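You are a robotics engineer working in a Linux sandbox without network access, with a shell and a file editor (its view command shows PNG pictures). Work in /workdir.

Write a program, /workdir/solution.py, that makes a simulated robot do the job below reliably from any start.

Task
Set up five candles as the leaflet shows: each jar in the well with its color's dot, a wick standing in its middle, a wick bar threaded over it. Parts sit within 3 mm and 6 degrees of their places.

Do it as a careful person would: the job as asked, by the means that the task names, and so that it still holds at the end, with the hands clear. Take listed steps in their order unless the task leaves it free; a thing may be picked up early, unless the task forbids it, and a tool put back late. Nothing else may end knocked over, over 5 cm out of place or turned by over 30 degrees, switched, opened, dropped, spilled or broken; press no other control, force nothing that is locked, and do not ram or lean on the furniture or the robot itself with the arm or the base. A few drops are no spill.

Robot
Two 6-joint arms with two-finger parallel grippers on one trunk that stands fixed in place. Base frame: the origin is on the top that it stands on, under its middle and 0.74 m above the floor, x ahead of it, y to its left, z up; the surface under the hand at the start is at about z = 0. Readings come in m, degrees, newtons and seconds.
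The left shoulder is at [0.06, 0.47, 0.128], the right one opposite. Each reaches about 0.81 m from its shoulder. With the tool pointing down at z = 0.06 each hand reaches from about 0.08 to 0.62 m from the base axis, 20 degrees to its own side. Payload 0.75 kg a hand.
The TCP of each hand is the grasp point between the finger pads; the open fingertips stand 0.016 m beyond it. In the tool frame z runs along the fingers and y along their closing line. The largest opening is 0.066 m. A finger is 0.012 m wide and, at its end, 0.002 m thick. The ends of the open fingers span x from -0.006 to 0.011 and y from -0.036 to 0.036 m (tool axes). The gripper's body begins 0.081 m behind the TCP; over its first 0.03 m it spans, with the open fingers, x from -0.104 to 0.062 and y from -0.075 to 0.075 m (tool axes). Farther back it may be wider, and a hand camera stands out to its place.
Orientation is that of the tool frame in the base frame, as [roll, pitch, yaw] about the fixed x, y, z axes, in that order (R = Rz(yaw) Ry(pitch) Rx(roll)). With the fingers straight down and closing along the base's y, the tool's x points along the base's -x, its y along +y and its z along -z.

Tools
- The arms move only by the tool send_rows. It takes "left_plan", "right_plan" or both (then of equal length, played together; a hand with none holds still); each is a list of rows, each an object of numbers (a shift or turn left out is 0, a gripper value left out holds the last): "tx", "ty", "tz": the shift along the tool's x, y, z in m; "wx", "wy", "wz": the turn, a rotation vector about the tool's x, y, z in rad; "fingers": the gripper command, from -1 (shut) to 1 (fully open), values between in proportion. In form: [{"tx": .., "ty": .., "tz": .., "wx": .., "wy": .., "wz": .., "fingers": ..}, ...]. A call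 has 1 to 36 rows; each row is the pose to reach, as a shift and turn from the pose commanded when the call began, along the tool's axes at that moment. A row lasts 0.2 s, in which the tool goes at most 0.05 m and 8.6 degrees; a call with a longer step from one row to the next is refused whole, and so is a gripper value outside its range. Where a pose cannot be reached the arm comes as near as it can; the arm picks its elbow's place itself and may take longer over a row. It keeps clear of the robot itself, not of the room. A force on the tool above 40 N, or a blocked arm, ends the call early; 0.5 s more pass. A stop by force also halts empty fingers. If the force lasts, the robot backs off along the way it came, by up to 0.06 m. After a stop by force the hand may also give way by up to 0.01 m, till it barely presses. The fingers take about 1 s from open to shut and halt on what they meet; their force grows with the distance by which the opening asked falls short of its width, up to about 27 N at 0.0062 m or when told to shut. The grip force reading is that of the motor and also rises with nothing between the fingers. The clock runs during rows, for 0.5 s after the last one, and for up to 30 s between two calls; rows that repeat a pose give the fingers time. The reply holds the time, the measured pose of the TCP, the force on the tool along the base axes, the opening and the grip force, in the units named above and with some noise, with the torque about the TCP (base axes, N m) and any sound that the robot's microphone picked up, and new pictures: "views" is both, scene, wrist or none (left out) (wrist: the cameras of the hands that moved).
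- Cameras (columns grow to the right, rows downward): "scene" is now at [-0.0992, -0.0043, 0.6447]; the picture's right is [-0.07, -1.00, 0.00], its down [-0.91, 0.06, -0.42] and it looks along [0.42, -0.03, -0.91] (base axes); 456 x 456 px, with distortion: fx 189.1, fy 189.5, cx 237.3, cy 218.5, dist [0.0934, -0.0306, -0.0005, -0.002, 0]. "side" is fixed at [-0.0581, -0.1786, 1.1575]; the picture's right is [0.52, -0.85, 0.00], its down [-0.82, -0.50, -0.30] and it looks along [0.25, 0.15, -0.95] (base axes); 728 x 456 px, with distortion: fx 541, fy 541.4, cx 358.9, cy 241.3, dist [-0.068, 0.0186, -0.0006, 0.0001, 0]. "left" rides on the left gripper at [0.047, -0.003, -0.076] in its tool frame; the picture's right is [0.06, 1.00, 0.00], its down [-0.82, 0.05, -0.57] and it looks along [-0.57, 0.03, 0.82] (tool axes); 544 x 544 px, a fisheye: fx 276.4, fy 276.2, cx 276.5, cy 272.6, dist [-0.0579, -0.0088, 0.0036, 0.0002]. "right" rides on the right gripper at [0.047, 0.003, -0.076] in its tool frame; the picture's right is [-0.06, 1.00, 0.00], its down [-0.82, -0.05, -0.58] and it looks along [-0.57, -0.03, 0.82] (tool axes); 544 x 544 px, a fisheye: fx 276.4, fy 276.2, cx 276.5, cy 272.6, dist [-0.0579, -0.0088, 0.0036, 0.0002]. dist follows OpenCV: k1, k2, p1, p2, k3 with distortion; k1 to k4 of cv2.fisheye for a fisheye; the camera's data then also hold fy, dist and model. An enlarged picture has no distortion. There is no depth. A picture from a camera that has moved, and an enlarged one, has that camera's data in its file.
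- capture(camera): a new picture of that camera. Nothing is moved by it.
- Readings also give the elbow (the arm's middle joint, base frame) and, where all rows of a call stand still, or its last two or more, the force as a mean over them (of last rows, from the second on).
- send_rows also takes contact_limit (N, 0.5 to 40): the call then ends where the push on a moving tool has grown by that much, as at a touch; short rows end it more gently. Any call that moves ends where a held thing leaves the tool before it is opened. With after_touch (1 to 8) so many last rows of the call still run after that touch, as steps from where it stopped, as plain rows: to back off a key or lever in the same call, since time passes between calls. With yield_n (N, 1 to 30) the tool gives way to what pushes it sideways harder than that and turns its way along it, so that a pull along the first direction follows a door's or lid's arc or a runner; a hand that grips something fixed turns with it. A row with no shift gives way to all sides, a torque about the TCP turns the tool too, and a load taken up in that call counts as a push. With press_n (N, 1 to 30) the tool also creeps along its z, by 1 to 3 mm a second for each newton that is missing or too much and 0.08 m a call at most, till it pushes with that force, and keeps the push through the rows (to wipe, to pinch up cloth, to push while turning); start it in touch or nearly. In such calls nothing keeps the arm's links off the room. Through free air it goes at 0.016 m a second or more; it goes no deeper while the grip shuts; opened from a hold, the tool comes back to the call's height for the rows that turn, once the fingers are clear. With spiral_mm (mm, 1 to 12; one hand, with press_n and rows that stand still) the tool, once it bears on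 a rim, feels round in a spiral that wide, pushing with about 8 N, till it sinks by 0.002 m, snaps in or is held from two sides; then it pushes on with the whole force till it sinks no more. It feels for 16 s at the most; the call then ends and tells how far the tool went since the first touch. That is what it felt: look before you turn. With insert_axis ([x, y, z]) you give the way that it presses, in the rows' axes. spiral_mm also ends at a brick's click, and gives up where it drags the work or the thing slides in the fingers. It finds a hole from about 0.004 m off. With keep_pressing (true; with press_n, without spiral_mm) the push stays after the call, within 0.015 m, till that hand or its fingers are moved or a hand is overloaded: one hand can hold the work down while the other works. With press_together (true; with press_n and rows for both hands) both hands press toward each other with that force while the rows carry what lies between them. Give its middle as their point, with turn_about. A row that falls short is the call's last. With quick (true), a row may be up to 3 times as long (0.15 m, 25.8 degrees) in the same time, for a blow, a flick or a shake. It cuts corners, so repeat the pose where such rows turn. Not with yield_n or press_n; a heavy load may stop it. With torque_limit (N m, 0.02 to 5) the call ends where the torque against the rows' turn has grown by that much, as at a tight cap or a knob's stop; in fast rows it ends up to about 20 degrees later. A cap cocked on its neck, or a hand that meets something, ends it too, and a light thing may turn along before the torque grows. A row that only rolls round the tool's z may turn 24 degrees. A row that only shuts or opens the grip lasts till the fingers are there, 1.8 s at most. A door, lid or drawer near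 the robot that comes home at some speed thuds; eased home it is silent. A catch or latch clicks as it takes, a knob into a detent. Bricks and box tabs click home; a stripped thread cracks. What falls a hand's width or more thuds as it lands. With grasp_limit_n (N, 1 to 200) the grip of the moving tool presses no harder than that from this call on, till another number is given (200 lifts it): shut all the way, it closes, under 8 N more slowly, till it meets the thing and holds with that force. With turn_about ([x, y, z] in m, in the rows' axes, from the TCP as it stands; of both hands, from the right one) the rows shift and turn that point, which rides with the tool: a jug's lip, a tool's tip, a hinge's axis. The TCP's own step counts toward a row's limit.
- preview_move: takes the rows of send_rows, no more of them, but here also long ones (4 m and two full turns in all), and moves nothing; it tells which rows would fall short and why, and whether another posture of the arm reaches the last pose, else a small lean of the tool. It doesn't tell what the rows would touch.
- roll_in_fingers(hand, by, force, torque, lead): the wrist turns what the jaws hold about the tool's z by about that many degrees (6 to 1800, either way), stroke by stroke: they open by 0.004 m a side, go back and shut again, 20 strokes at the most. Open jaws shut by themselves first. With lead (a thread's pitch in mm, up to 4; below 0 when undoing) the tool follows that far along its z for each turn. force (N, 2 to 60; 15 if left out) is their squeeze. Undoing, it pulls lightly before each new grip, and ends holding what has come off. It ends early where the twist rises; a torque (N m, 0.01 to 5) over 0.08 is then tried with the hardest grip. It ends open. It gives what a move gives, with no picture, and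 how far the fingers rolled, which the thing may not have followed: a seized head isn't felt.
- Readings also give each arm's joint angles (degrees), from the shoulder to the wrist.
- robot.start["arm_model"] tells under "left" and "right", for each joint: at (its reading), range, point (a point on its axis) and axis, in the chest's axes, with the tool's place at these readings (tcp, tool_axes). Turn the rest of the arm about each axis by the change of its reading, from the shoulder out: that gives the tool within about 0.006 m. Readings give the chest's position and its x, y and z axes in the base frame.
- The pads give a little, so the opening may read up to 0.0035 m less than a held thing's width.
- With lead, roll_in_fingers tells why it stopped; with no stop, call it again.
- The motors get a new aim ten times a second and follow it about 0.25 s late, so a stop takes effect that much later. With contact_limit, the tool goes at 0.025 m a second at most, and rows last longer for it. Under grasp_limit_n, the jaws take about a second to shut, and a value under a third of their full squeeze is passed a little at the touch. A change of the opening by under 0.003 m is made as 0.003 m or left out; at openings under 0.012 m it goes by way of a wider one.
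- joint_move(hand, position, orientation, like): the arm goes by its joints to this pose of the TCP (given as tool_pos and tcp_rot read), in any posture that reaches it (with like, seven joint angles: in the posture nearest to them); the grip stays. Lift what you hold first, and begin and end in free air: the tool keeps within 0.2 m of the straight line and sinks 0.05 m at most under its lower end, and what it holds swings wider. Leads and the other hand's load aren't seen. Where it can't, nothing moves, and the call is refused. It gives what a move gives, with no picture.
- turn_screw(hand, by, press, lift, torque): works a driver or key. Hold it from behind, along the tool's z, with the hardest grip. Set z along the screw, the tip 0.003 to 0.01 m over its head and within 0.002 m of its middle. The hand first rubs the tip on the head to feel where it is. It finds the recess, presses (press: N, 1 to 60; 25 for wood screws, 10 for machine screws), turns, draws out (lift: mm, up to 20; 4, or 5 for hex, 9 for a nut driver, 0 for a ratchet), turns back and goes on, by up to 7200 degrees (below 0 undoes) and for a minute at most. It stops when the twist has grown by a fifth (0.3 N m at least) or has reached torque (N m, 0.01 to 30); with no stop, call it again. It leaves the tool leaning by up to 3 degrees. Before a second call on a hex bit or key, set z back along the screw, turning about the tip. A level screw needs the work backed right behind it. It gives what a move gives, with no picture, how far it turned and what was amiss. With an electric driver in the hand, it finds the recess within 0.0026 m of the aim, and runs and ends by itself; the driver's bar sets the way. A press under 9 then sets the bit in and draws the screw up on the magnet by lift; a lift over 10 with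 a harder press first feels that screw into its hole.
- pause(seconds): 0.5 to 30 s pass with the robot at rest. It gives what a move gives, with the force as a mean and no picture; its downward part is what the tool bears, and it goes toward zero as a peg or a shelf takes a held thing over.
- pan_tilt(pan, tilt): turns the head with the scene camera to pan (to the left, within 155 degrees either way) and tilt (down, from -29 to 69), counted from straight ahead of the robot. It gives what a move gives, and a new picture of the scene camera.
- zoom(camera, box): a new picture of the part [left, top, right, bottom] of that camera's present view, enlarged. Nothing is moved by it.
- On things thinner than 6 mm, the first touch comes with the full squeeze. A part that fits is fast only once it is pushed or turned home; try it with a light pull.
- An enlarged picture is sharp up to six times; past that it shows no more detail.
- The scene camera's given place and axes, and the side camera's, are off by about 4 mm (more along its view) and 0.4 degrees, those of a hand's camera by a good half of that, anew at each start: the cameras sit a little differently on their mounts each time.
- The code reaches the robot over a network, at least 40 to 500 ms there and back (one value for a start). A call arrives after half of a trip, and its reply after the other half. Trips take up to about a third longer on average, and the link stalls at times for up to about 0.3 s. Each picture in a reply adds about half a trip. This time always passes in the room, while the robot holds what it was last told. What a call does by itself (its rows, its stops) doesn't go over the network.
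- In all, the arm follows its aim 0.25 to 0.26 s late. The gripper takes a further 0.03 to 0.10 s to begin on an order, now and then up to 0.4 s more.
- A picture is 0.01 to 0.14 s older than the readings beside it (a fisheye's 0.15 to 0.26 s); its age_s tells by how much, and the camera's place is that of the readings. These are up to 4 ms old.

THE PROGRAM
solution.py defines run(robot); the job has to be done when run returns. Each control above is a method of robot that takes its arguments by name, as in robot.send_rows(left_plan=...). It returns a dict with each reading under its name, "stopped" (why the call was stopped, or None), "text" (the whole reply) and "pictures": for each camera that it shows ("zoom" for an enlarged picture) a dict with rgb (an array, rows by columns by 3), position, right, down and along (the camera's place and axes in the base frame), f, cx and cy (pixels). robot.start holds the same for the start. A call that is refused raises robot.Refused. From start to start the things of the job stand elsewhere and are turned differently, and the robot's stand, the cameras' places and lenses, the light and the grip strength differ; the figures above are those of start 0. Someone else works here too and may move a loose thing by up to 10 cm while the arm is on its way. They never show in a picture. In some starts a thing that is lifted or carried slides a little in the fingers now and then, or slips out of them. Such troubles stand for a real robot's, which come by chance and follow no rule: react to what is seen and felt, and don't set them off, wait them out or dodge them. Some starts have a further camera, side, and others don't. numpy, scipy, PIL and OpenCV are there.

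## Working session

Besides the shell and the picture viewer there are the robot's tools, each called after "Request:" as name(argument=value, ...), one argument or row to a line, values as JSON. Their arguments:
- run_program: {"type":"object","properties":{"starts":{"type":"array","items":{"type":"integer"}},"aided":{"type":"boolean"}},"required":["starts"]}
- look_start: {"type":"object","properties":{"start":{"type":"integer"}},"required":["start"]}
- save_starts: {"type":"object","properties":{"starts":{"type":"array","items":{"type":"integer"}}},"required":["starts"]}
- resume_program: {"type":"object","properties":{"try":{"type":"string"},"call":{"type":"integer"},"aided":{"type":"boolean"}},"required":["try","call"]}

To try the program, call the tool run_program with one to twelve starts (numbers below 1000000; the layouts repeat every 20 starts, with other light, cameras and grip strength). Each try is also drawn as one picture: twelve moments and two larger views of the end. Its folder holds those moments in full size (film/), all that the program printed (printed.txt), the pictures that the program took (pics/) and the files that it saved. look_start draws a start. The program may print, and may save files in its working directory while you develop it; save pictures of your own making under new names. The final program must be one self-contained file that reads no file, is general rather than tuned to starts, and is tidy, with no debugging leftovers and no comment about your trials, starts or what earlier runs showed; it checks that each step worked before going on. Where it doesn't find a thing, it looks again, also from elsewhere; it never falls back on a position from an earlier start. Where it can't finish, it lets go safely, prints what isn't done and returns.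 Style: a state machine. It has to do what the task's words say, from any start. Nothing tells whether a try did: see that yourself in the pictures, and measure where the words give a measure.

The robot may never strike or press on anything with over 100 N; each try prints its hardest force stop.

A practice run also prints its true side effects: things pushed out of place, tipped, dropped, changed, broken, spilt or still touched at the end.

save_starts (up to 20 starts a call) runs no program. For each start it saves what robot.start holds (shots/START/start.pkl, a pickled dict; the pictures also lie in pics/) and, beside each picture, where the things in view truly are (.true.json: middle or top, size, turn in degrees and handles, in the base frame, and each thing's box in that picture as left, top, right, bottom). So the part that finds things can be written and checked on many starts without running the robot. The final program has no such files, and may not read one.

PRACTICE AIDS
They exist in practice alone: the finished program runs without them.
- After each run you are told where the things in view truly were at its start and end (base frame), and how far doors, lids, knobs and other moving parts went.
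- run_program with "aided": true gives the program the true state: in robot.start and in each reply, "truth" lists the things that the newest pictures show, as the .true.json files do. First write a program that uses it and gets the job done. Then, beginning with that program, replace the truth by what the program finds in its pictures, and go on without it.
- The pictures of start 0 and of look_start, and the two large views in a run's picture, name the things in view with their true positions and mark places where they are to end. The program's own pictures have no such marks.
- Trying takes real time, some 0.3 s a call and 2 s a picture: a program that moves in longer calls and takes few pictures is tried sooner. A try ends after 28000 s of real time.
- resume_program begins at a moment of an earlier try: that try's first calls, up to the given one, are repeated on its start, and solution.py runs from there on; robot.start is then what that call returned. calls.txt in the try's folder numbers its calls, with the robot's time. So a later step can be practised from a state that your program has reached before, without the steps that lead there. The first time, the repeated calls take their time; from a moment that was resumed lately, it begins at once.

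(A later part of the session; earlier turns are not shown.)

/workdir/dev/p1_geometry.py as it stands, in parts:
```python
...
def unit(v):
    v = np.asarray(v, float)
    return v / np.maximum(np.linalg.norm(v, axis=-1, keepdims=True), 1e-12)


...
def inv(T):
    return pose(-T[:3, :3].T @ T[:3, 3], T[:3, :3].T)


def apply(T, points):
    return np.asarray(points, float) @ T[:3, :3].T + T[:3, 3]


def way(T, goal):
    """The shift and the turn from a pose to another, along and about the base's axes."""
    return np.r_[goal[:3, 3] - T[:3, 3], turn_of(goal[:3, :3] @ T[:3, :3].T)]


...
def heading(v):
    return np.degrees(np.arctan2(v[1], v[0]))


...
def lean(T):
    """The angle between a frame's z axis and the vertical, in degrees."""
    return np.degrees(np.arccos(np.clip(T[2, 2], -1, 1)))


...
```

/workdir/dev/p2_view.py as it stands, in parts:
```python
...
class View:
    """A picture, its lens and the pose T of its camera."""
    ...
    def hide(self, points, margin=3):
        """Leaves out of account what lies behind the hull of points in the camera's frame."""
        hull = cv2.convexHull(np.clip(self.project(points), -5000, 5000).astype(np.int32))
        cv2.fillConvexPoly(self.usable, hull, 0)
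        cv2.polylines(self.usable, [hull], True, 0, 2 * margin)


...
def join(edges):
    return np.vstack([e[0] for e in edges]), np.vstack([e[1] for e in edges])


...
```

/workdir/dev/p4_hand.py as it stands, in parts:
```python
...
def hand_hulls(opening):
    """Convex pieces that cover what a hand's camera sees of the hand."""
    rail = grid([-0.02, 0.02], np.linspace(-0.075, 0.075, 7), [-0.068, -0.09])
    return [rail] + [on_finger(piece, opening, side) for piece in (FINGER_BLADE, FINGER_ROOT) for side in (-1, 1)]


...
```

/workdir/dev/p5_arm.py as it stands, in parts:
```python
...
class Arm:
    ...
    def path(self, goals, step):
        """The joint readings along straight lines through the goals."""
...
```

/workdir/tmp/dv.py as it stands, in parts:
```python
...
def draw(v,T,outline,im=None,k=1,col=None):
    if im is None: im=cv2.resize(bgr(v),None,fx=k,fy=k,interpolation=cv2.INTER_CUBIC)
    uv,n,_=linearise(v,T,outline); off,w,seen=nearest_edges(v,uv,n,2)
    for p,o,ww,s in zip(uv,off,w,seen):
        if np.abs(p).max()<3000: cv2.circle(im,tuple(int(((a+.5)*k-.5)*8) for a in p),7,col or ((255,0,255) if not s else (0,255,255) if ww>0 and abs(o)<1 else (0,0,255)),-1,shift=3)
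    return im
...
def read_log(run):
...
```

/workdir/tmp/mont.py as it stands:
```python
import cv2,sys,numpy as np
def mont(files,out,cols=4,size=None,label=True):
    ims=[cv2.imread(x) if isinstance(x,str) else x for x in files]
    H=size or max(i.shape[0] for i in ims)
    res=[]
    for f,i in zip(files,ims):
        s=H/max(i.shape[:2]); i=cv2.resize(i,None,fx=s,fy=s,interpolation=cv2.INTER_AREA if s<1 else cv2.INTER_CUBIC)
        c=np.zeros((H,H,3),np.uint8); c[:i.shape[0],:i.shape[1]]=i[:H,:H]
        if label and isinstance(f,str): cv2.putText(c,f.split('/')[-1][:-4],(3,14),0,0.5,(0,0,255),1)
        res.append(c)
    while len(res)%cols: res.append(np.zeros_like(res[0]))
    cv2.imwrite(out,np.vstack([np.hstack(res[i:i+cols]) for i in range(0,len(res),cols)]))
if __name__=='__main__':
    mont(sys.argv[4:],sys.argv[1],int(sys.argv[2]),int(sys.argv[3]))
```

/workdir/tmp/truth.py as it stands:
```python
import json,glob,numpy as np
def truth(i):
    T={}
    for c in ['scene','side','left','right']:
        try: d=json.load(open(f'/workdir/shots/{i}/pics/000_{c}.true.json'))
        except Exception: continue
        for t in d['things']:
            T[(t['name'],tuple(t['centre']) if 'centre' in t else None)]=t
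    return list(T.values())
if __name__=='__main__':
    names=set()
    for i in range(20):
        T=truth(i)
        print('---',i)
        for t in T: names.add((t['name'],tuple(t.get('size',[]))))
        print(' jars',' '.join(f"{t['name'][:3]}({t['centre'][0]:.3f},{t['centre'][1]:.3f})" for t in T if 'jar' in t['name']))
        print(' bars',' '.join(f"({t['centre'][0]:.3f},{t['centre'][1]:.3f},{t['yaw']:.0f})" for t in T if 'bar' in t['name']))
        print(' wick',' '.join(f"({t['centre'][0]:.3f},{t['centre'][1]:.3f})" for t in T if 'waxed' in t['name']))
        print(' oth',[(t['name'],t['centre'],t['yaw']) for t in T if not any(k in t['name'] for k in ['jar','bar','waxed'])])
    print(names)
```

Request:
run_program(
  starts=[0,4,7],
  aided=true,
)

```text
start 0: the program ran to its end; ended at 508 s after 272 calls; force stops 0; side effects: none; picture: runs/014_start0/film.png
truly, at the start (base frame, m): red candle jar middle [0.394, -0.389, 0.031], turned 82.0 degrees; waxed wick middle [0.314, -0.097, 0.051], turned -86.0 degrees; wick bar middle [0.412, -0.128, 0.008], turned -133.0 degrees; yellow candle jar middle [0.334, -0.512, 0.031], turned 169.0 degrees; waxed wick middle [0.317, -0.137, 0.051], turned -86.0 degrees; wick bar middle [0.022, 0.228, 0.008], turned 32.0 degrees; green candle jar middle [0.16, 0.364, 0.031], turned -16.0 degrees; waxed wick middle [0.32, -0.177, 0.051], turned -86.0 degrees; wick bar middle [0.304, 0.117, 0.008], turned 100.0 degrees; blue candle jar middle [0.253, 0.213, 0.031], turned -61.0 degrees; waxed wick middle [0.323, -0.216, 0.051], turned -86.0 degrees; wick bar middle [0.379, 0.242, 0.008], turned 27.0 degrees; purple candle jar middle [0.437, 0.342, 0.031], turned 29.0 degrees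; waxed wick middle [0.326, -0.256, 0.051], turned -86.0 degrees; wick bar middle [0.403, 0.029, 0.008], turned -59.0 degrees; leaflet middle [0.553, -0.418, 0.133], turned -92.0 degrees
truly, at the end (base frame, m): red candle jar middle [0.21, 0.115, 0.04], turned 142.0 degrees; waxed wick middle [0.314, -0.097, 0.051], turned -86.0 degrees; wick bar middle [0.412, -0.128, 0.008], turned -133.0 degrees; yellow candle jar middle [0.21, 0.033, 0.04], turned -98.0 degrees; waxed wick middle [0.317, -0.137, 0.051], turned -86.0 degrees; wick bar middle [0.022, 0.228, 0.008], turned 32.0 degrees; green candle jar middle [0.211, -0.05, 0.04], turned -16.0 degrees; waxed wick middle [0.32, -0.177, 0.051], turned -86.0 degrees; wick bar middle [0.304, 0.117, 0.008], turned 100.0 degrees; blue candle jar middle [0.211, -0.132, 0.04], turned -90.0 degrees; waxed wick middle [0.323, -0.216, 0.051], turned -86.0 degrees; wick bar middle [0.379, 0.242, 0.008], turned 27.0 degrees; purple candle jar middle [0.21, -0.213, 0.04], turned -15.0 degrees; waxed wick middle [0.326, -0.256, 0.051], turned -86.0 degrees; wick bar middle [0.403, 0.029, 0.008], turned -59.0 degrees; red mosaic tile middle [0.207, 0.55, 0.008], turned -65.0 degrees

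start 4: the program ran to its end; ended at 299 s after 160 calls; force stops 0; side effects: wick jar2 is still touched; picture: runs/014_start4/film.png
truly, at the start (base frame, m): red candle jar middle [0.241, -0.466, 0.031], turned -97.0 degrees; waxed wick middle [0.421, -0.275, 0.051], turned -98.0 degrees; wick bar middle [0.437, -0.054, 0.008], turned -4.0 degrees; yellow candle jar middle [0.316, -0.585, 0.031], turned 100.0 degrees; waxed wick middle [0.416, -0.314, 0.051], turned -98.0 degrees; wick bar middle [0.234, 0.119, 0.008], turned -29.0 degrees; green candle jar middle [0.13, 0.122, 0.031], turned 96.0 degrees; waxed wick middle [0.41, -0.354, 0.051], turned -98.0 degrees; wick bar middle [0.283, 0.205, 0.008], turned -162.0 degrees; blue candle jar middle [0.334, 0.105, 0.031], turned 160.0 degrees; waxed wick middle [0.404, -0.394, 0.051], turned -98.0 degrees; wick bar middle [0.388, -0.142, 0.008], turned 67.0 degrees; purple candle jar middle [0.394, 0.217, 0.031], turned 111.0 degrees; waxed wick middle [0.398, -0.433, 0.051], turned -98.0 degrees; wick bar middle [0.341, -0.153, 0.008], turned 89.0 degrees; leaflet middle [0.576, -0.438, 0.133], turned -92.0 degrees
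truly, at the end (base frame, m): red candle jar middle [0.261, -0.035, 0.04], turned -8.0 degrees; waxed wick middle [0.421, -0.275, 0.051], turned -98.0 degrees; wick bar middle [0.437, -0.054, 0.008], turned -4.0 degrees; yellow candle jar middle [0.26, -0.118, 0.04], turned -169.0 degrees; waxed wick middle [0.416, -0.314, 0.051], turned -98.0 degrees; wick bar middle [0.234, 0.119, 0.008], turned -29.0 degrees; green candle jar middle [0.264, -0.195, 0.05], turned 65.0 degrees; waxed wick middle [0.41, -0.354, 0.051], turned -98.0 degrees; wick bar middle [0.283, 0.205, 0.008], turned -162.0 degrees; blue candle jar middle [0.334, 0.105, 0.031], turned 160.0 degrees; waxed wick middle [0.404, -0.394, 0.051], turned -98.0 degrees; wick bar middle [0.388, -0.142, 0.008], turned 67.0 degrees; purple candle jar middle [0.394, 0.217, 0.031], turned 111.0 degrees; waxed wick middle [0.398, -0.433, 0.051], turned -98.0 degrees; wick bar middle [0.341, -0.153, 0.008], turned 89.0 degrees; pouring slate middle [0.254, -0.2, 0.009], turned -90.0 degrees
prepare: out of reach
insert_jar: green jar not in the hand

start 7: the program ran to its end; ended at 533 s after 293 calls; force stops 0; side effects: none; picture: runs/014_start7/film.png
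truly, at the start (base frame, m): red candle jar middle [0.336, -0.415, 0.031], turned -178.0 degrees; waxed wick middle [0.409, -0.175, 0.051], turned -106.0 degrees; wick bar middle [0.379, -0.04, 0.008], turned 18.0 degrees; yellow candle jar middle [0.425, -0.42, 0.031], turned 53.0 degrees; waxed wick middle [0.398, -0.213, 0.051], turned -106.0 degrees; wick bar middle [0.484, 0.063, 0.008], turned 153.0 degrees; green candle jar middle [0.129, 0.223, 0.031], turned 114.0 degrees; waxed wick middle [0.387, -0.252, 0.051], turned -106.0 degrees; wick bar middle [0.468, -0.173, 0.008], turned -96.0 degrees; blue candle jar middle [0.293, 0.222, 0.031], turned -161.0 degrees; waxed wick middle [0.376, -0.29, 0.051], turned -106.0 degrees; wick bar middle [0.543, 0.157, 0.008], turned 26.0 degrees; purple candle jar middle [0.24, 0.338, 0.031], turned -48.0 degrees; waxed wick middle [0.365, -0.329, 0.051], turned -106.0 degrees; wick bar middle [0.37, -0.092, 0.008], turned 170.0 degrees; pouring slate middle [0.254, -0.1, 0.009], turned -90.0 degrees
truly, at the end (base frame, m): red candle jar middle [0.259, 0.063, 0.046], turned -135.0 degrees; waxed wick middle [0.409, -0.175, 0.051], turned -106.0 degrees; wick bar middle [0.379, -0.04, 0.008], turned 18.0 degrees; yellow candle jar middle [0.261, -0.017, 0.04], turned 68.0 degrees; waxed wick middle [0.398, -0.213, 0.051], turned -106.0 degrees; wick bar middle [0.484, 0.063, 0.008], turned 153.0 degrees; green candle jar middle [0.26, -0.1, 0.04], turned 115.0 degrees; waxed wick middle [0.387, -0.252, 0.051], turned -106.0 degrees; wick bar middle [0.468, -0.173, 0.008], turned -96.0 degrees; blue candle jar middle [0.26, -0.181, 0.04], turned 167.0 degrees; waxed wick middle [0.376, -0.29, 0.051], turned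 -106.0 degrees; wick bar middle [0.543, 0.157, 0.008], turned 26.0 degrees; purple candle jar middle [0.259, -0.265, 0.046], turned -92.0 degrees; waxed wick middle [0.365, -0.329, 0.051], turned -106.0 degrees; wick bar middle [0.37, -0.092, 0.008], turned 170.0 degrees; red mosaic tile middle [0.257, 0.5, 0.008], turned -65.0 degrees
```

```bash
cd /workdir && cat > tmp/show.py <<'E'
from dv import *
def fm(a,k=1,d=1): return '['+' '.join(f'{x*k:.{d}f}' for x in np.ravel(a))+']'
def tw(x): return fm(x[:3],1000)+fm(np.degrees(x[3:]))
def ps(T): return fm(T[:3,3],1000)+f' lean{lean(T):.1f} yaw{heading(T[:3,0]):.0f}'
def lines(run):
    log=read_log(run); out=[]; c=0; f=''
    for i,(n,k,r) in enumerate(log[1:],1):
        if n!='note':
            c+=1
            if isinstance(r,dict):
                for p in r['pictures'].values(): f=(p['file'] or '').split('/')[-1][:3]
                if r.get('stopped'): out.append((c,'STOP',r['stopped']))
            else: out.append((c,'REFUSED',r))
            continue
        t=r[0]
        if t=='state': s=str(r[1:])
        elif t=='settle': s=f'{r[1]} {tw(r[2])}'
        elif t=='slate': s=f'p{f} q{r[2]:.2f} n{r[3]} {tw(r[4])}'
        elif t in('near','held'): s=f'p{f} q{r[1]:.2f} {tw(way(r[3],r[2]))} lean{lean(r[2]):.1f}'+(f' open{r[4]*1000:.1f}' if len(r)>4 else '')
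        elif t=='find': s=f'p{f} '+' '.join(f'q{q:.2f} {tw(way(r[2],T))}' for q,T in r[1])
        elif t=='align': s=tw(r[1])
        elif t=='down': s=f'{r[1]*1000:.1f} {tw(r[2])} lag{fm(np.degrees(r[3]),1,2)}'
        elif t=='check': s=f'p{f} q{r[1]:.2f} {tw(r[2])}'
        elif t=='plan': s=f'{r[1]} {r[2]} cost{r[3]:.1f} tilt{180-lean(r[4]):.0f} at{fm(r[4][:3,3],1000,0)} spot{None if r[5] is None else fm(r[5][:2,3],1000,0)}'
        elif t=='gripped': s=f'{r[1]*1000:.1f}'
        elif t in('view','survey'): continue
        else: s=f'p{f} '+' '.join(ps(x) if getattr(x,'shape',0)==(4,4) else tw(x) if getattr(x,'shape',0)==(6,) else fm(x,1000) if isinstance(x,np.ndarray) else f'{x:.4g}' if isinstance(x,(float,np.floating)) else str(x) for x in r[1:])
        out.append((c,t,s))
    return out
if __name__=='__main__':
    a=sys.argv; lo,hi=(int(a[2]),int(a[3])) if len(a)>3 else (0,1e9); only=a[4].split(',') if len(a)>4 else None
    for c,t,s in lines(a[1]):
        if lo<=c<=hi and (only is None or t in only or t.isupper()): print(c,t,s)
E
cd tmp; python3 show.py 014_start7 0 75; python3 show.py 014_start4 135 200
```

```text
0 state ('prepare', None, None, None)
6 state ('survey', None, None, None)
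10 state ('calibrate', None, None, None)
14 slate p017 q1.00 n297 [7.0 -1.3 2.6][0.6 -0.5 -3.2]
16 slate p020 q1.00 n484 [-0.6 -0.4 -0.5][0.0 0.4 0.1]
18 slate p023 q0.99 n466 [-0.5 0.2 -0.4][-0.1 0.2 -0.0]
20 slate p025 q1.00 n289 [-0.4 1.3 0.5][0.1 -0.1 -0.0]
26 slate p033 q1.00 n379 [-11.1 2.2 -3.5][1.3 -1.5 -5.7]
28 slate p036 q1.00 n424 [-0.8 0.2 0.8][-0.0 -0.1 0.1]
31 slate p040 q1.00 n384 [0.9 -0.5 0.6][-0.1 0.1 0.0]
34 slate p043 q1.00 n365 [-0.6 0.3 0.2][0.0 0.0 -0.1]
34 state ('choose', None, None, None)
34 plan red jar right cost0.9 tilt10 at[343 -412 52] spotNone
34 state ('approach', 'red jar', 'right', 0)
38 slate p049 q0.64 n96 [-2.0 -1.3 -1.5][-0.1 -0.0 0.1]
38 find p049 q0.85 [-0.3 0.3 -0.6][-0.1 0.1 0.0]
38 state ('take', 'red jar', 'right', 0)
40 slate p051 q0.39 n58 [-0.0 -0.5 -0.3][-0.1 0.0 0.1]
40 near p051 q0.84 [0.4 0.0 0.3][-0.4 -0.1 -0.0] lean0.4
40 settle 0 [0.4 0.2 -0.3][-0.1 -0.1 -0.3]
41 settle 0 [-0.0 0.7 -0.4][-0.0 -0.1 -0.1]
42 gripped 53.8
44 slate p056 q0.23 n34 [-0.2 -0.9 -0.1][-0.0 -0.0 0.1]
44 held p056 q0.71 [-0.0 -0.6 0.5][-0.3 -0.4 0.0] lean0.6 open53.8
44 state ('carry', 'red jar', 'right', 0)
46 state ('insert_jar', 'red jar', 'right', 0)
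47 slate p060 q0.68 n105 [-0.9 0.5 0.1][0.2 0.0 -0.0]
47 held p060 q0.63 [-0.6 -0.9 -1.9][-1.3 0.7 -0.0] lean2.5 open53.6
49 slate p062 q0.60 n93 [-0.2 0.1 0.1][0.1 0.1 -0.0]
49 held p062 q0.77 [0.1 0.7 -3.1][-0.6 0.8 -0.0] lean1.6 open53.6
49 align [0.1 0.7 5.3][1.4 -1.0 -0.2]
49 settle 0 [0.1 0.7 5.3][1.4 -1.0 -0.2]
50 settle 1 [0.6 0.5 4.3][0.3 -0.1 -0.1]
51 settle 2 [0.6 1.4 2.1][0.2 -0.0 0.2]
52 settle 3 [0.3 0.9 0.0][0.1 -0.1 0.1]
53 settle 4 [0.8 0.1 1.3][0.1 -0.1 -0.1]
54 settle 5 [0.6 0.2 0.8][0.2 -0.0 -0.0]
55 slate p070 q0.62 n96 [-0.3 0.3 -0.1][0.1 0.1 -0.0]
55 held p070 q0.81 [-0.9 -1.5 0.9][-0.7 0.6 -0.0] lean1.0 open53.6
55 align [0.9 1.9 0.1][0.9 -0.5 -0.0]
55 settle 0 [0.9 1.9 0.1][0.9 -0.5 -0.0]
56 settle 1 [0.6 1.9 4.0][0.7 -0.2 0.0]
57 settle 2 [0.7 1.7 2.1][0.2 -0.1 -0.0]
58 settle 3 [0.0 -0.5 -0.3][-0.3 0.1 0.1]
59 settle 4 [-0.6 -0.4 1.6][0.1 0.1 0.0]
60 settle 5 [0.4 0.9 1.6][0.5 0.1 0.1]
61 slate p078 q0.56 n87 [-0.3 0.2 -0.1][0.1 0.1 -0.0]
61 held p078 q0.78 [-0.7 -0.5 0.3][-0.5 1.0 -0.0] lean1.2 open53.6
61 align [0.9 1.2 1.5][0.8 -0.8 0.1]
61 settle 0 [0.9 1.2 1.5][0.8 -0.8 0.1]
62 settle 1 [0.8 1.0 2.0][0.4 -0.1 0.0]
63 settle 2 [0.3 -0.8 -0.8][-0.2 0.1 0.1]
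64 settle 3 [0.8 1.4 0.5][0.2 -0.2 -0.0]
65 settle 4 [-0.0 -0.3 0.6][-0.2 -0.0 -0.0]
66 slate p084 q0.56 n86 [-0.2 0.2 -0.1][0.0 0.0 -0.0]
66 held p084 q0.63 [-1.5 -1.7 0.9][-1.1 0.7 0.0] lean1.0 open53.6
66 align [1.2 1.5 -0.2][0.8 -0.7 -0.1]
66 settle 0 [1.2 1.5 -0.2][0.8 -0.7 -0.1]
67 settle 1 [-0.1 0.6 0.9][0.2 0.2 -0.1]
68 settle 2 [-0.5 -0.7 -0.4][-0.3 0.2 -0.2]
69 settle 3 [0.8 0.7 1.3][-0.2 -0.1 0.3]
70 settle 4 [-0.4 1.1 0.8][0.2 0.1 -0.0]
71 settle 5 [-0.5 0.1 1.1][0.1 0.2 -0.0]
72 slate p091 q0.57 n88 [-0.3 0.3 -0.0][0.0 0.1 -0.0]
72 held p091 q0.59 [-1.9 -0.9 -0.6][-1.0 1.3 -0.0] lean1.5 open53.6
72 align [1.0 1.0 1.8][1.2 -1.0 0.0]
72 settle 0 [1.0 1.0 1.8][1.2 -1.0 0.0]
73 settle 1 [-0.4 0.5 0.7][0.2 -0.0 0.1]
74 settle 2 [-0.2 0.7 0.4][0.2 -0.0 0.0]
75 settle 3 [-0.5 -0.9 -0.4][-0.2 0.1 0.0]
135 slate p165 q0.00 n0 [0.0 0.0 0.0][0.0 0.0 0.0]
135 near p165 q0.70 [-0.0 0.1 0.2][0.4 0.0 -0.0] lean0.4
135 settle 0 [-0.6 1.7 5.7][0.9 0.1 -0.2]
136 settle 1 [0.1 -0.6 -1.0][-0.1 0.1 0.4]
137 settle 0 [-1.1 2.4 5.5][0.7 0.1 0.2]
138 settle 1 [-0.1 1.4 2.5][0.8 -0.1 -0.4]
139 settle 2 [-2.8 0.5 1.0][0.2 0.6 -0.0]
140 settle 3 [1.0 0.3 -0.3][0.0 -0.1 0.0]
141 gripped 55.1
143 slate p174 q0.00 n0 [0.0 0.0 0.0][0.0 0.0 0.0]
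143 held p174 q0.64 [-1.4 -1.3 1.2][-0.6 -0.1 -0.0] lean1.5 open55.1
143 state ('carry', 'green jar', 'right', 2)
145 state ('insert_jar', 'green jar', 'right', 2)
146 slate p178 q0.84 n129 [-0.0 -0.4 0.6][-0.0 0.1 -0.1]
146 held p178 q0.68 [-0.4 -0.1 -0.4][-0.1 0.5 -0.0] lean0.6 open55.1
148 slate p180 q0.62 n96 [-0.2 -0.3 0.6][-0.0 0.1 -0.1]
148 held p180 q0.60 [-1.3 -2.3 0.7][-1.2 0.6 -0.0] lean1.8 open55.1
148 align [1.5 2.6 -3.1][1.5 -0.7 0.1]
148 settle 0 [1.5 2.6 -3.1][1.5 -0.7 0.1]
149 settle 1 [-0.4 0.8 -0.4][0.2 -0.0 0.0]
150 settle 2 [0.3 0.8 0.0][0.3 -0.1 0.0]
151 settle 3 [0.5 0.3 0.8][0.0 -0.0 0.1]
152 settle 4 [-0.3 0.6 0.1][-0.1 0.1 0.1]
153 settle 5 [-0.3 -0.6 -0.5][-0.3 0.2 0.5]
154 slate p186 q0.69 n107 [0.2 -0.1 0.6][-0.1 0.1 -0.1]
154 held p186 q0.53 [-2.0 -3.7 1.6][-1.6 0.1 -0.0] lean1.2 open55.1
154 align [1.5 2.7 -2.1][1.1 0.2 0.5]
154 settle 0 [1.5 2.7 -2.1][1.1 0.2 0.5]
155 settle 1 [0.0 0.6 -0.5][0.1 0.2 0.6]
156 settle 2 [0.1 0.5 0.4][-0.2 -0.2 0.5]
157 settle 3 [-1.5 1.8 0.5][0.7 0.7 -0.8]
158 settle 4 [-0.8 1.1 0.0][0.3 0.1 0.1]
159 settle 5 [-0.5 0.3 -0.4][0.2 0.0 0.1]
160 slate p193 q0.67 n104 [0.1 -0.5 0.3][-0.1 0.1 -0.1]
160 held p193 q0.46 [-2.1 -2.7 1.4][-0.9 -0.1 0.0] lean1.0 open55.1
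160 state ('recover', 'green jar', 'right', 2)
```

View /workdir/runs/014_start7/film.png

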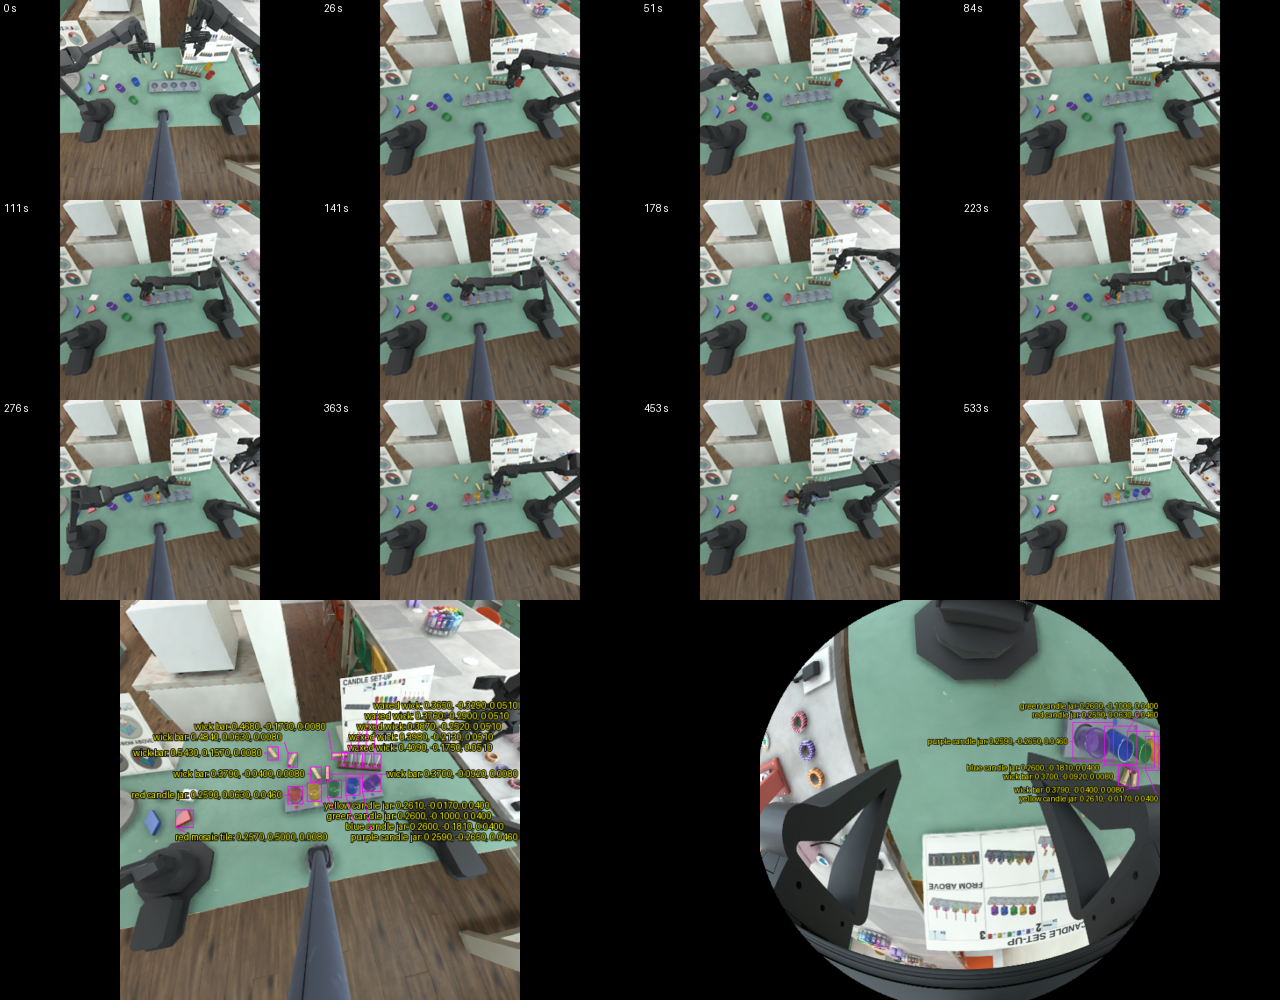

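```bash
cd /workdir/tmp && cat > t7.py <<'E'
from show import *
def views(run):
    log=read_log(run); c=0; last=None; out=[]
    for n,k,r in log[1:]:
        if n!='note':
            c+=1
            if isinstance(r,dict):
                if r['pictures']: last=r
                if 't' in r: t=r['t']
        elif r[0]=='view': cur=r
        elif r[0] in ('held','near','check'):
            p=list(last['pictures'].values())[0]
            out.append((c,r,cur,p,last.get('truth'),t))
    return out
def mk(p,cur):
    v=View(pic(p)); v.T=cur[1]
    for h in hand_hulls(cur[3]): v.hide(apply(inv(cur[2]),h))
    return v
if __name__=='__main__':
  ims=[]
  for run,cs,col in(('014_start7',(44,47,49,55,61,66,72),'red'),('014_start4',(143,146,148,154,160),'green')):
    for c,r,cur,p,tr,t in views(run):
        if c in cs and r[0]=='held':
            tool=cur[1]@inv(cur[2]); H=inv(tool)@r[2]
            x=[(a['centre'],a.get('tilt')) for a in tr if col+' candle' in a['name']]
            print(c,t,'tooltilt %.1f'%(180-lean(tool)),'jar lean %.1f'%lean(r[2]),'grip pt in tool',fm(apply(H,(0,0,.044)),1000),'axis',fm(np.degrees(H[:2,2])),'centre',fm(apply(r[2],(0,0,.031)),1000),x)
            if c in(44,49,72,143,148,160):
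                v=mk(p,cur); ims.append(draw(v,r[2],jar_outline))
  mont(ims,'a.png',3,544)
E
python3 t7.py; python3 - <<'E'
import sys; sys.path.insert(0,'/workdir/tmp')
from show import *
log=read_log('014_start4')
print(log[0][2]['left_tool_pos'],log[0][2]['right_tool_pos'],log[0][2]['right_tcp_rot'],log[0][2]['left_tcp_rot'])
for l in lines('014_start4')[:5]: print(l)
E
```

```text
44 85.7 tooltilt 10.0 jar lean 0.6 grip pt in tool [1.8 0.2 7.1] axis [-9.8 0.4] centre [341.8 -411.7 49.8] [([0.336, -0.415, 0.05], 0)]
47 93.1 tooltilt 8.8 jar lean 2.5 grip pt in tool [2.1 0.3 9.1] axis [-11.2 0.4] centre [261.0 63.9 58.7] [([0.26, 0.061, 0.056], 3)]
49 94.8 tooltilt 10.6 jar lean 1.6 grip pt in tool [1.3 0.3 12.4] axis [-12.1 -0.0] centre [262.2 67.2 46.4] [([0.26, 0.064, 0.047], 1)]
55 106.3 tooltilt 12.1 jar lean 1.0 grip pt in tool [2.2 0.3 11.3] axis [-13.0 -0.2] centre [261.0 65.8 51.5] [([0.26, 0.063, 0.051], 0)]
61 117.8 tooltilt 12.9 jar lean 1.2 grip pt in tool [2.2 0.1 11.0] axis [-13.9 -0.7] centre [261.2 66.3 50.0] [([0.26, 0.064, 0.049], 1)]
66 126.2 tooltilt 14.3 jar lean 1.0 grip pt in tool [3.1 0.5 9.9] axis [-15.1 -0.8] centre [260.9 66.0 51.7] [([0.261, 0.065, 0.05], 3)]
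72 137.0 tooltilt 15.3 jar lean 1.5 grip pt in tool [3.9 1.2 10.3] axis [-16.6 -1.4] centre [261.2 66.8 49.6] [([0.263, 0.066, 0.049], 4)]
143 268.1 tooltilt 19.1 jar lean 1.5 grip pt in tool [2.5 0.4 7.4] axis [-20.1 0.1] centre [126.9 117.7 47.1] [([0.13, 0.12, 0.046], 1)]
146 275.4 tooltilt 20.3 jar lean 0.6 grip pt in tool [2.6 0.4 7.8] axis [-20.4 -0.3] centre [254.5 -203.7 68.6] [([0.26, -0.2, 0.068], 0)]
148 277.4 tooltilt 20.5 jar lean 1.8 grip pt in tool [3.9 0.4 6.6] axis [-21.7 -0.2] centre [252.9 -205.6 55.0] [([0.26, -0.2, 0.054], 1)]
154 287.6 tooltilt 22.6 jar lean 1.2 grip pt in tool [6.2 0.8 3.9] axis [-23.0 0.5] centre [252.8 -205.8 54.1] [([0.261, -0.198, 0.051], 3)]
160 298.4 tooltilt 23.5 jar lean 1.0 grip pt in tool [8.3 1.7 1.5] axis [-23.6 1.0] centre [252.9 -206.2 53.8] [([0.264, -0.195, 0.05], 4)]
[0.2898, -0.01, 0.2133] [0.3769, -0.4293, 0.2789] [-179.8, -0.5, -179.8] [179.4, -0.2, 179.9]
(0, 'state', "('prepare', None, None, None)")
(0, 'state', "('recover', None, None, None)")
(0, 'state', "('survey', None, None, None)")
(8, 'state', "('calibrate', None, None, None)")
(12, 'slate', 'p015 q0.99 n295 [18.9 -2.2 0.4][-1.9 -3.8 2.6]')
```

View /workdir/tmp/a.png

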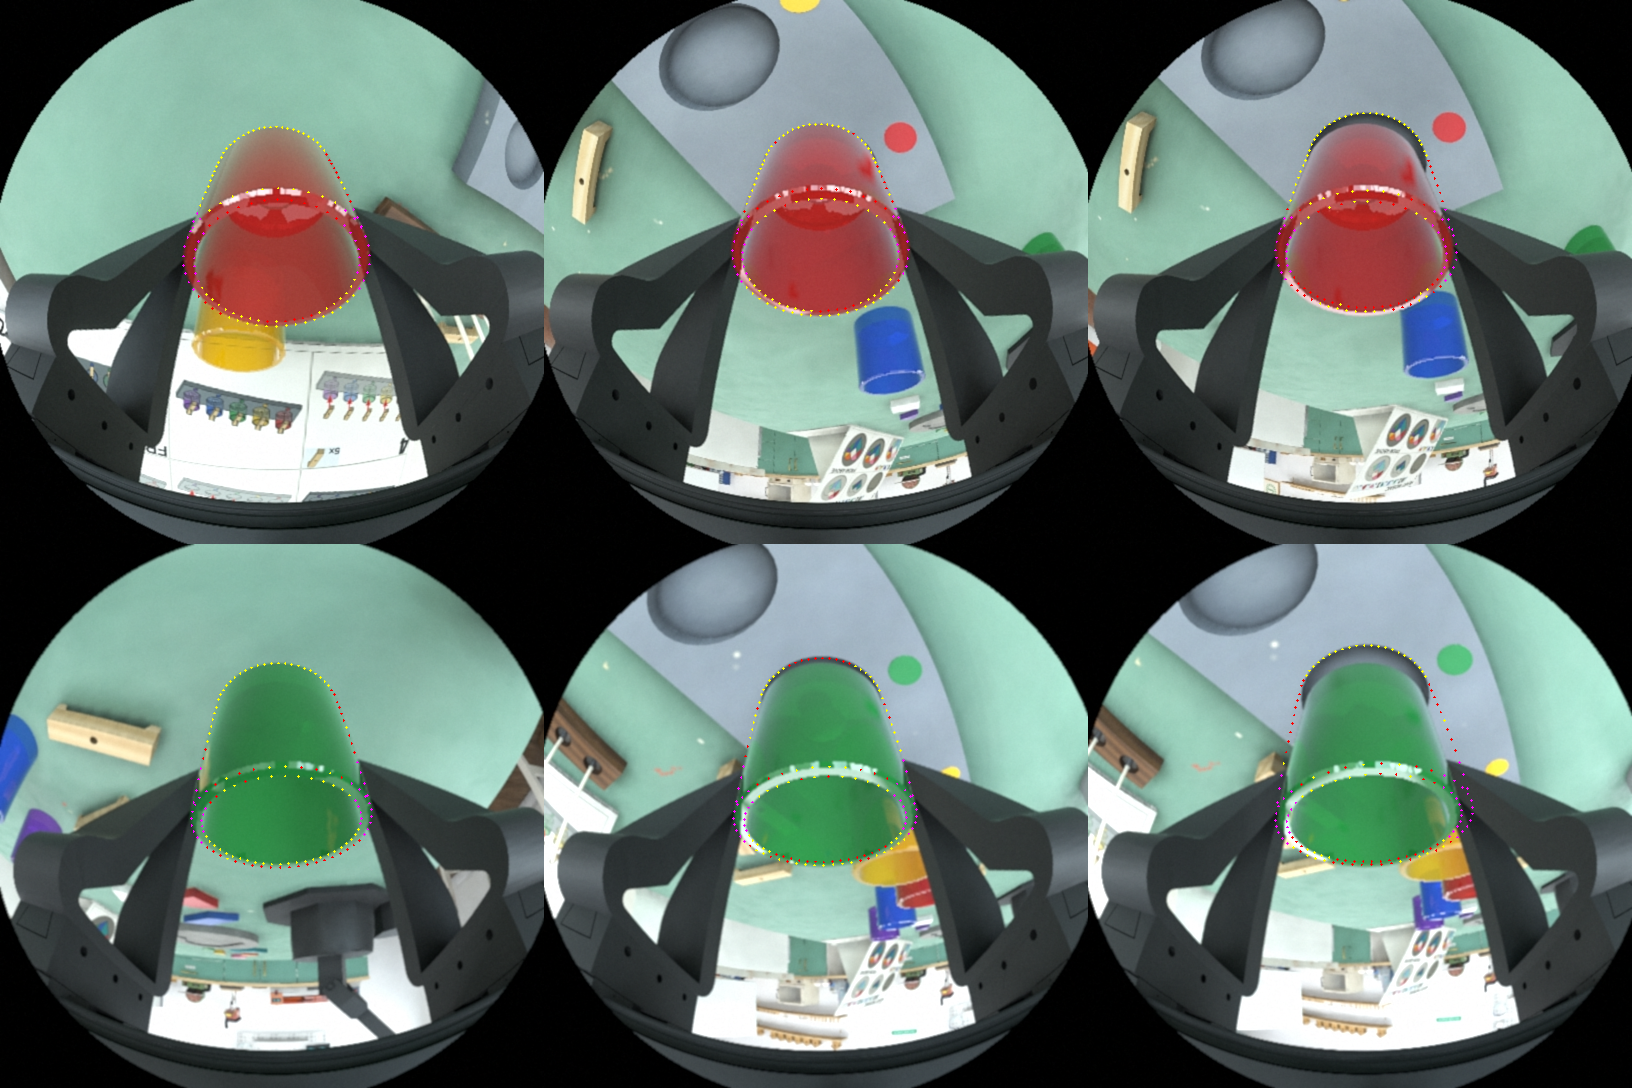

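```bash
cd /workdir/tmp && python3 show.py 014_start0 30 400 plan,held,align,down,check,gripped | cut -c1-110 | sed 's/ lag.*//' | awk '{printf "%s | ", $0; if($2=="check")print ""}' | sed 's/p[0-9]* //g' | cut -c1-1900
```

```text
31 plan red jar right cost1.4 tilt20 at[401 -390 52] spotNone | 39 gripped 54.9 | 41 held q0.65 [0.2 -0.4 0.2][0.2 0.6 -0.0] lean1.1 open54.9 | 44 held q0.75 [-0.2 -0.4 0.5][0.1 -0.6 0.0] lean0.3 open54.9 | 46 held q0.69 [0.1 0.3 -0.1][0.1 -0.0 -0.0] lean0.4 open54.9 | 46 align [1.0 1.8 2.1][0.3 -0.2 -0.1] | 52 held q0.72 [0.1 -0.0 -0.0][-0.0 -0.0 0.0] lean0.2 open54.9 | 52 align [1.2 1.9 2.5][0.2 -0.2 -0.1] | 58 held q0.71 [0.6 -0.4 0.0][-0.4 -0.5 0.0] lean0.9 open54.9 | 58 align [0.8 1.5 2.7][0.8 0.2 -0.1] | 64 held q0.75 [-0.6 0.2 0.1][0.2 0.4 0.0] lean1.0 open54.9 | 64 align [1.4 -1.6 -0.6][-0.8 -0.6 -0.0] | 70 held q0.70 [0.5 0.0 -0.2][-0.1 -0.3 0.0] lean0.1 open54.9 | 70 align [1.2 1.7 2.5][0.0 -0.1 0.1] | 76 down 9.0 [0.7 -0.9 6.6][0.1 -0.1 0.1] | 77 down 6.0 [0.3 -0.8 5.6][-0.3 -0.0 0.1] | 78 down 2.0 [0.1 -0.4 1.6][-0.1 0.0 -0.4] | 79 down -1.0 [0.7 0.5 0.6][0.1 -0.1 0.2] | 80 down -4.0 [1.0 1.7 0.6][0.5 -0.3 -0.1] | 81 held q0.68 [0.8 1.5 -0.8][-0.4 -0.6 -0.0] lean0.7 open54.9 | 84 check q0.71 [1.6 3.4 -1.5][0.4 -1.3 -0.0] | 
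84 plan yellow jar right cost0.3 tilt10 at[341 -513 52] spotNone | 93 gripped 55.4 | 95 held q0.74 [0.2 0.4 -0.2][-0.4 -0.4 -0.0] lean0.7 open55.4 | 98 held q0.81 [-0.1 -0.3 -0.2][-0.9 0.2 0.0] lean1.4 open55.0 | 100 held q0.83 [0.0 -0.0 0.0][0.0 -0.0 0.0] lean0.2 open55.0 | 100 align [0.1 0.4 -2.8][0.3 -0.1 -0.1] | 103 held q0.87 [0.1 0.0 0.0][-0.0 -0.1 -0.0] lean0.2 open55.0 | 103 align [0.8 -0.1 -0.3][-0.0 -0.1 -0.1] | 109 held q0.85 [-0.0 0.1 -0.1][0.0 0.0 0.0] lean0.3 open55.0 | 109 align [0.3 0.1 0.1][-0.1 -0.1 -0.0] | 110 down 9.0 [0.4 0.0 6.6][-0.2 0.1 0.0] | 111 down 6.0 [-0.1 -0.2 6.4][-0.3 0.2 0.0] | 112 down 2.0 [0.3 0.4 3.7][0.0 -0.1 0.0] | 113 down -1.0 [0.4 1.0 0.2][0.3 -0.2 0.0] | 114 down -4.0 [0.5 1.5 0.2][0.5 -0.3 0.0] | 115 held q0.66 [1.2 0.4 -0.3][-0.2 -1.5 -0.0] lean1.5 open55.0 | 118 check q0.87 [0.2 1.8 0.1][0.8 -0.5 0.0] | 
118 plan green jar left cost1.8 tilt0 at[164 362 52] spotNone | 129 gripped 55.4 | 131 held q0.82 [0.4 -0.7 0.0][0.2 0.2 -0.0] lean0.3 open55.4 | 134 held q0.86 [-0.4 -0.3 -0.3][0.2 0.6 0.0] lean1.1 open55.4 | 136 held q0.82 [-0.6 0.3 0.2][0.1 0.7 0.0] lean1.0 open55.4 | 136 align [1.0 -2.1 -0.5][-0.4 -0.9 0.3] | 142 held q0.81 [0.7 -0.3 -0.1][-0.1 -0.8 -0.0] lean0.7 open55.4 | 142 align [-3.0 -1.1 2.2][0.1 0.7 -0.2] | 148 held q0.82 [0.0 -0.0 0.0][-0.1 0.0 0.0] lean0.3 open55.4 | 148 align [-0.6 -0.9 -0.1][0.3 -0.1 0.1] | 153 held q0.83 [0.0 0.1 -0.0][0.1 -0.1 0.0] lean0.1 open55.4 | 153 align [-1.2 -0.8 -0.3][0.1 0.0 0.0] | 159 held q0.81 [0.1 0.1 0.0][0.1 -0.1 -0.0] lean0.0 open55.4 | 159 align [-1.3 0.2 -3.4][-0.0 0.0 -0.1] | 162 down 9.0 [-1.5 -0.1 7.6][-0.2 0.1 -0.1] | 163 down 6.0 [-1.3 -0.2 3.9][0.1 0.2 -0.1] | 164 down 2.0 [-1.7 -0.1 0.1][0.1 0.3 -0.2] | 165 down -1.0 [-1.3 -0.6 0.6][-0.2 0.2 0.0] | 166 down -4.0 [-1.3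 -1.4 0.0][-0.8 0.0 -0.0] | 167 held q0.72 [-1.1 0.7 0.1][0.7 1.2 -0.0] lean1.3 open55.4 | 170 check q0.97 [-0.8 0.3 0.6][0.0 1.6 -0.0] | 
170 plan blue jar left cost2.1 tilt20 at[256 214 52] spotNone | 177 gripped 53.7 | 179 held q0.81 [0.2 -0.2 0.4][0.5 0.4 -0.0] lean0.7 open53.7 | 182 held q0.78 [-0.1 0.2 0.1][0.4 -0.1 0.0] lean0.4 open53.7 | 184 held q0.79 [-0.0 0.1 0.1][-0.3 0.1 -0.0] lean0.1 open53.7 | 184 align [-0.4 -1.4 1.7][0.1 0.0 0.1] | 188 held q0.82 [0.0 0.0 -0.0][0.2 -0.0 0.0] lean0.2 open53.6 | 188 align [-1.5 -1.5 -0.4][-0.2 0.0 0.1] | 191 held q0.68 [-0.4 0.4 0.2][0.0 0.3 -0.0] lean0.4 open53.6 | 191 align [-0.7 -2.1 0.9][0.1 -0.4 0.1] | 197 held q0.82 [0.4 -0.5 -0.2][-0.2 -0.3 -0.0] lean0.2 open53.6 | 197 align [-1.1 -2.0 2.1][0.1 0.2 -0.2] | 203 held q0.80 [-0.0 0.0 0.0][0.0 0.0 0.0] lean0.2 open53.6 | 203 align [-2.0 -1.2 -0.2][0.0 0.2 0.2] | 209 down 9.0 [-1.5 0.3 8.2][-0.1 -0.0 -0.0] | 210 down 6.0 [-1.3 -1.0 6.8][-0.1 -0.0 -0.1] | 211 down 2.0 [-1.7 -0.3 1.3][-0.1 0.1 -0.2] | 212 down -1.0 [-1.6 -0.6 1.0][-0.2 0.1 -0.2] | 213 down -4.0 [-1.6 -1.2 1.1][-0.3 0.0 -0.2] | 214 held q0.61 [1.6 -2.0 -1.0][-0.5 -1.4 0.0] lean1.7 open53.6 | 217 check q0.78 [0.6 -3.5 -1.5][-1.3 0.5 -0.0] | 
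217 plan purple jar left cost3.4 tilt10 at[443 343 52] spot[340 -0] | 227 gripped 53.6 | 229 held q0.76 [0.3 0.8 -0.2][0.6 0.9 0.0] lean0.7 open53.6 | 231 held q0.89 [-0.0 -0.1 0.1][-0.1 -0.0 0.0] lean0.3 open53.6 | 237 plan purple jar right cost0.3 tilt10 at[340 -0 51] spotNone | 249 gripped 53.7 | 251 held q0.82 [-0.1 -0.2 0.1][-0.6 0.2 -0.0] lean0.6 open53.7 | 253 held q0.80 [-0.5 -0.3 0.2][-0.4 0.8 0.0] lean1.0 open53.7 | 255 held q0.85 [0.2 0.1 -0.1][-0.2 -0.3 0.0] lean0.2 open53.7 | 255 align [0.4 -0.5 -4.1][0.2 -0.0 0.1] | 261 held q0.86 [0.0 0.1 -0.1][0.0 -0.1 0.0] lean0.3 open53.7 | 261 align [0.0 -0.1 -0.7][0.2 -0.3 0.2] | 262 down 9.0 [0.2 -0.7 8.8][0.1 -0.3 0.3] | 263 down 6.0 [0.4 1.2 8.2][0.5 -0.3 -0.1] | 264 down 2.0 [0.1 0.4 7.4][0.5 -0.3 -0.1] | 265 down -1.0 [-0.7 -0.3 1.6][0.2 -0.2 0.3] | 266 down -4.0 [0.4 1.5 0.7][0.5 -0.2 0.0] | 267 held q0.82 [0.4 0.3 0.3][0.6 -0.5 -0.0] lean1.3 open53.7 | 270 check q0.87 [0.8 1.9 0.6][0.8 -0.6 0.0] | 
```

```bash
cd /workdir/tmp && cat > t8.py <<'E'
from t7 import *
u=unit([.51,.57,.65]).astype(np.float32)
ims=[]
for run,cs in(('014_start7',(44,72)),('014_start4',(143,160)),('014_start0',None)):
    vs=[x for x in views(run) if x[1][0]=='held']
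    pick=[x for x in vs if x[0] in cs] if cs else vs[10::6][:4]
    for c,r,cur,p,tr,t in pick:
        v=mk(p,cur); s=v.rgb-(v.rgb@u)[...,None]*u
        im=np.clip(128+1.3*s[:,:,::-1],0,255).astype(np.uint8)
        ims.append(cv2.resize(im[80:360,136:416],None,fx=1.4,fy=1.4,interpolation=cv2.INTER_CUBIC))
mont(ims,'a.png',4,392)
E
python3 t8.py
```

```text
(no output)
```

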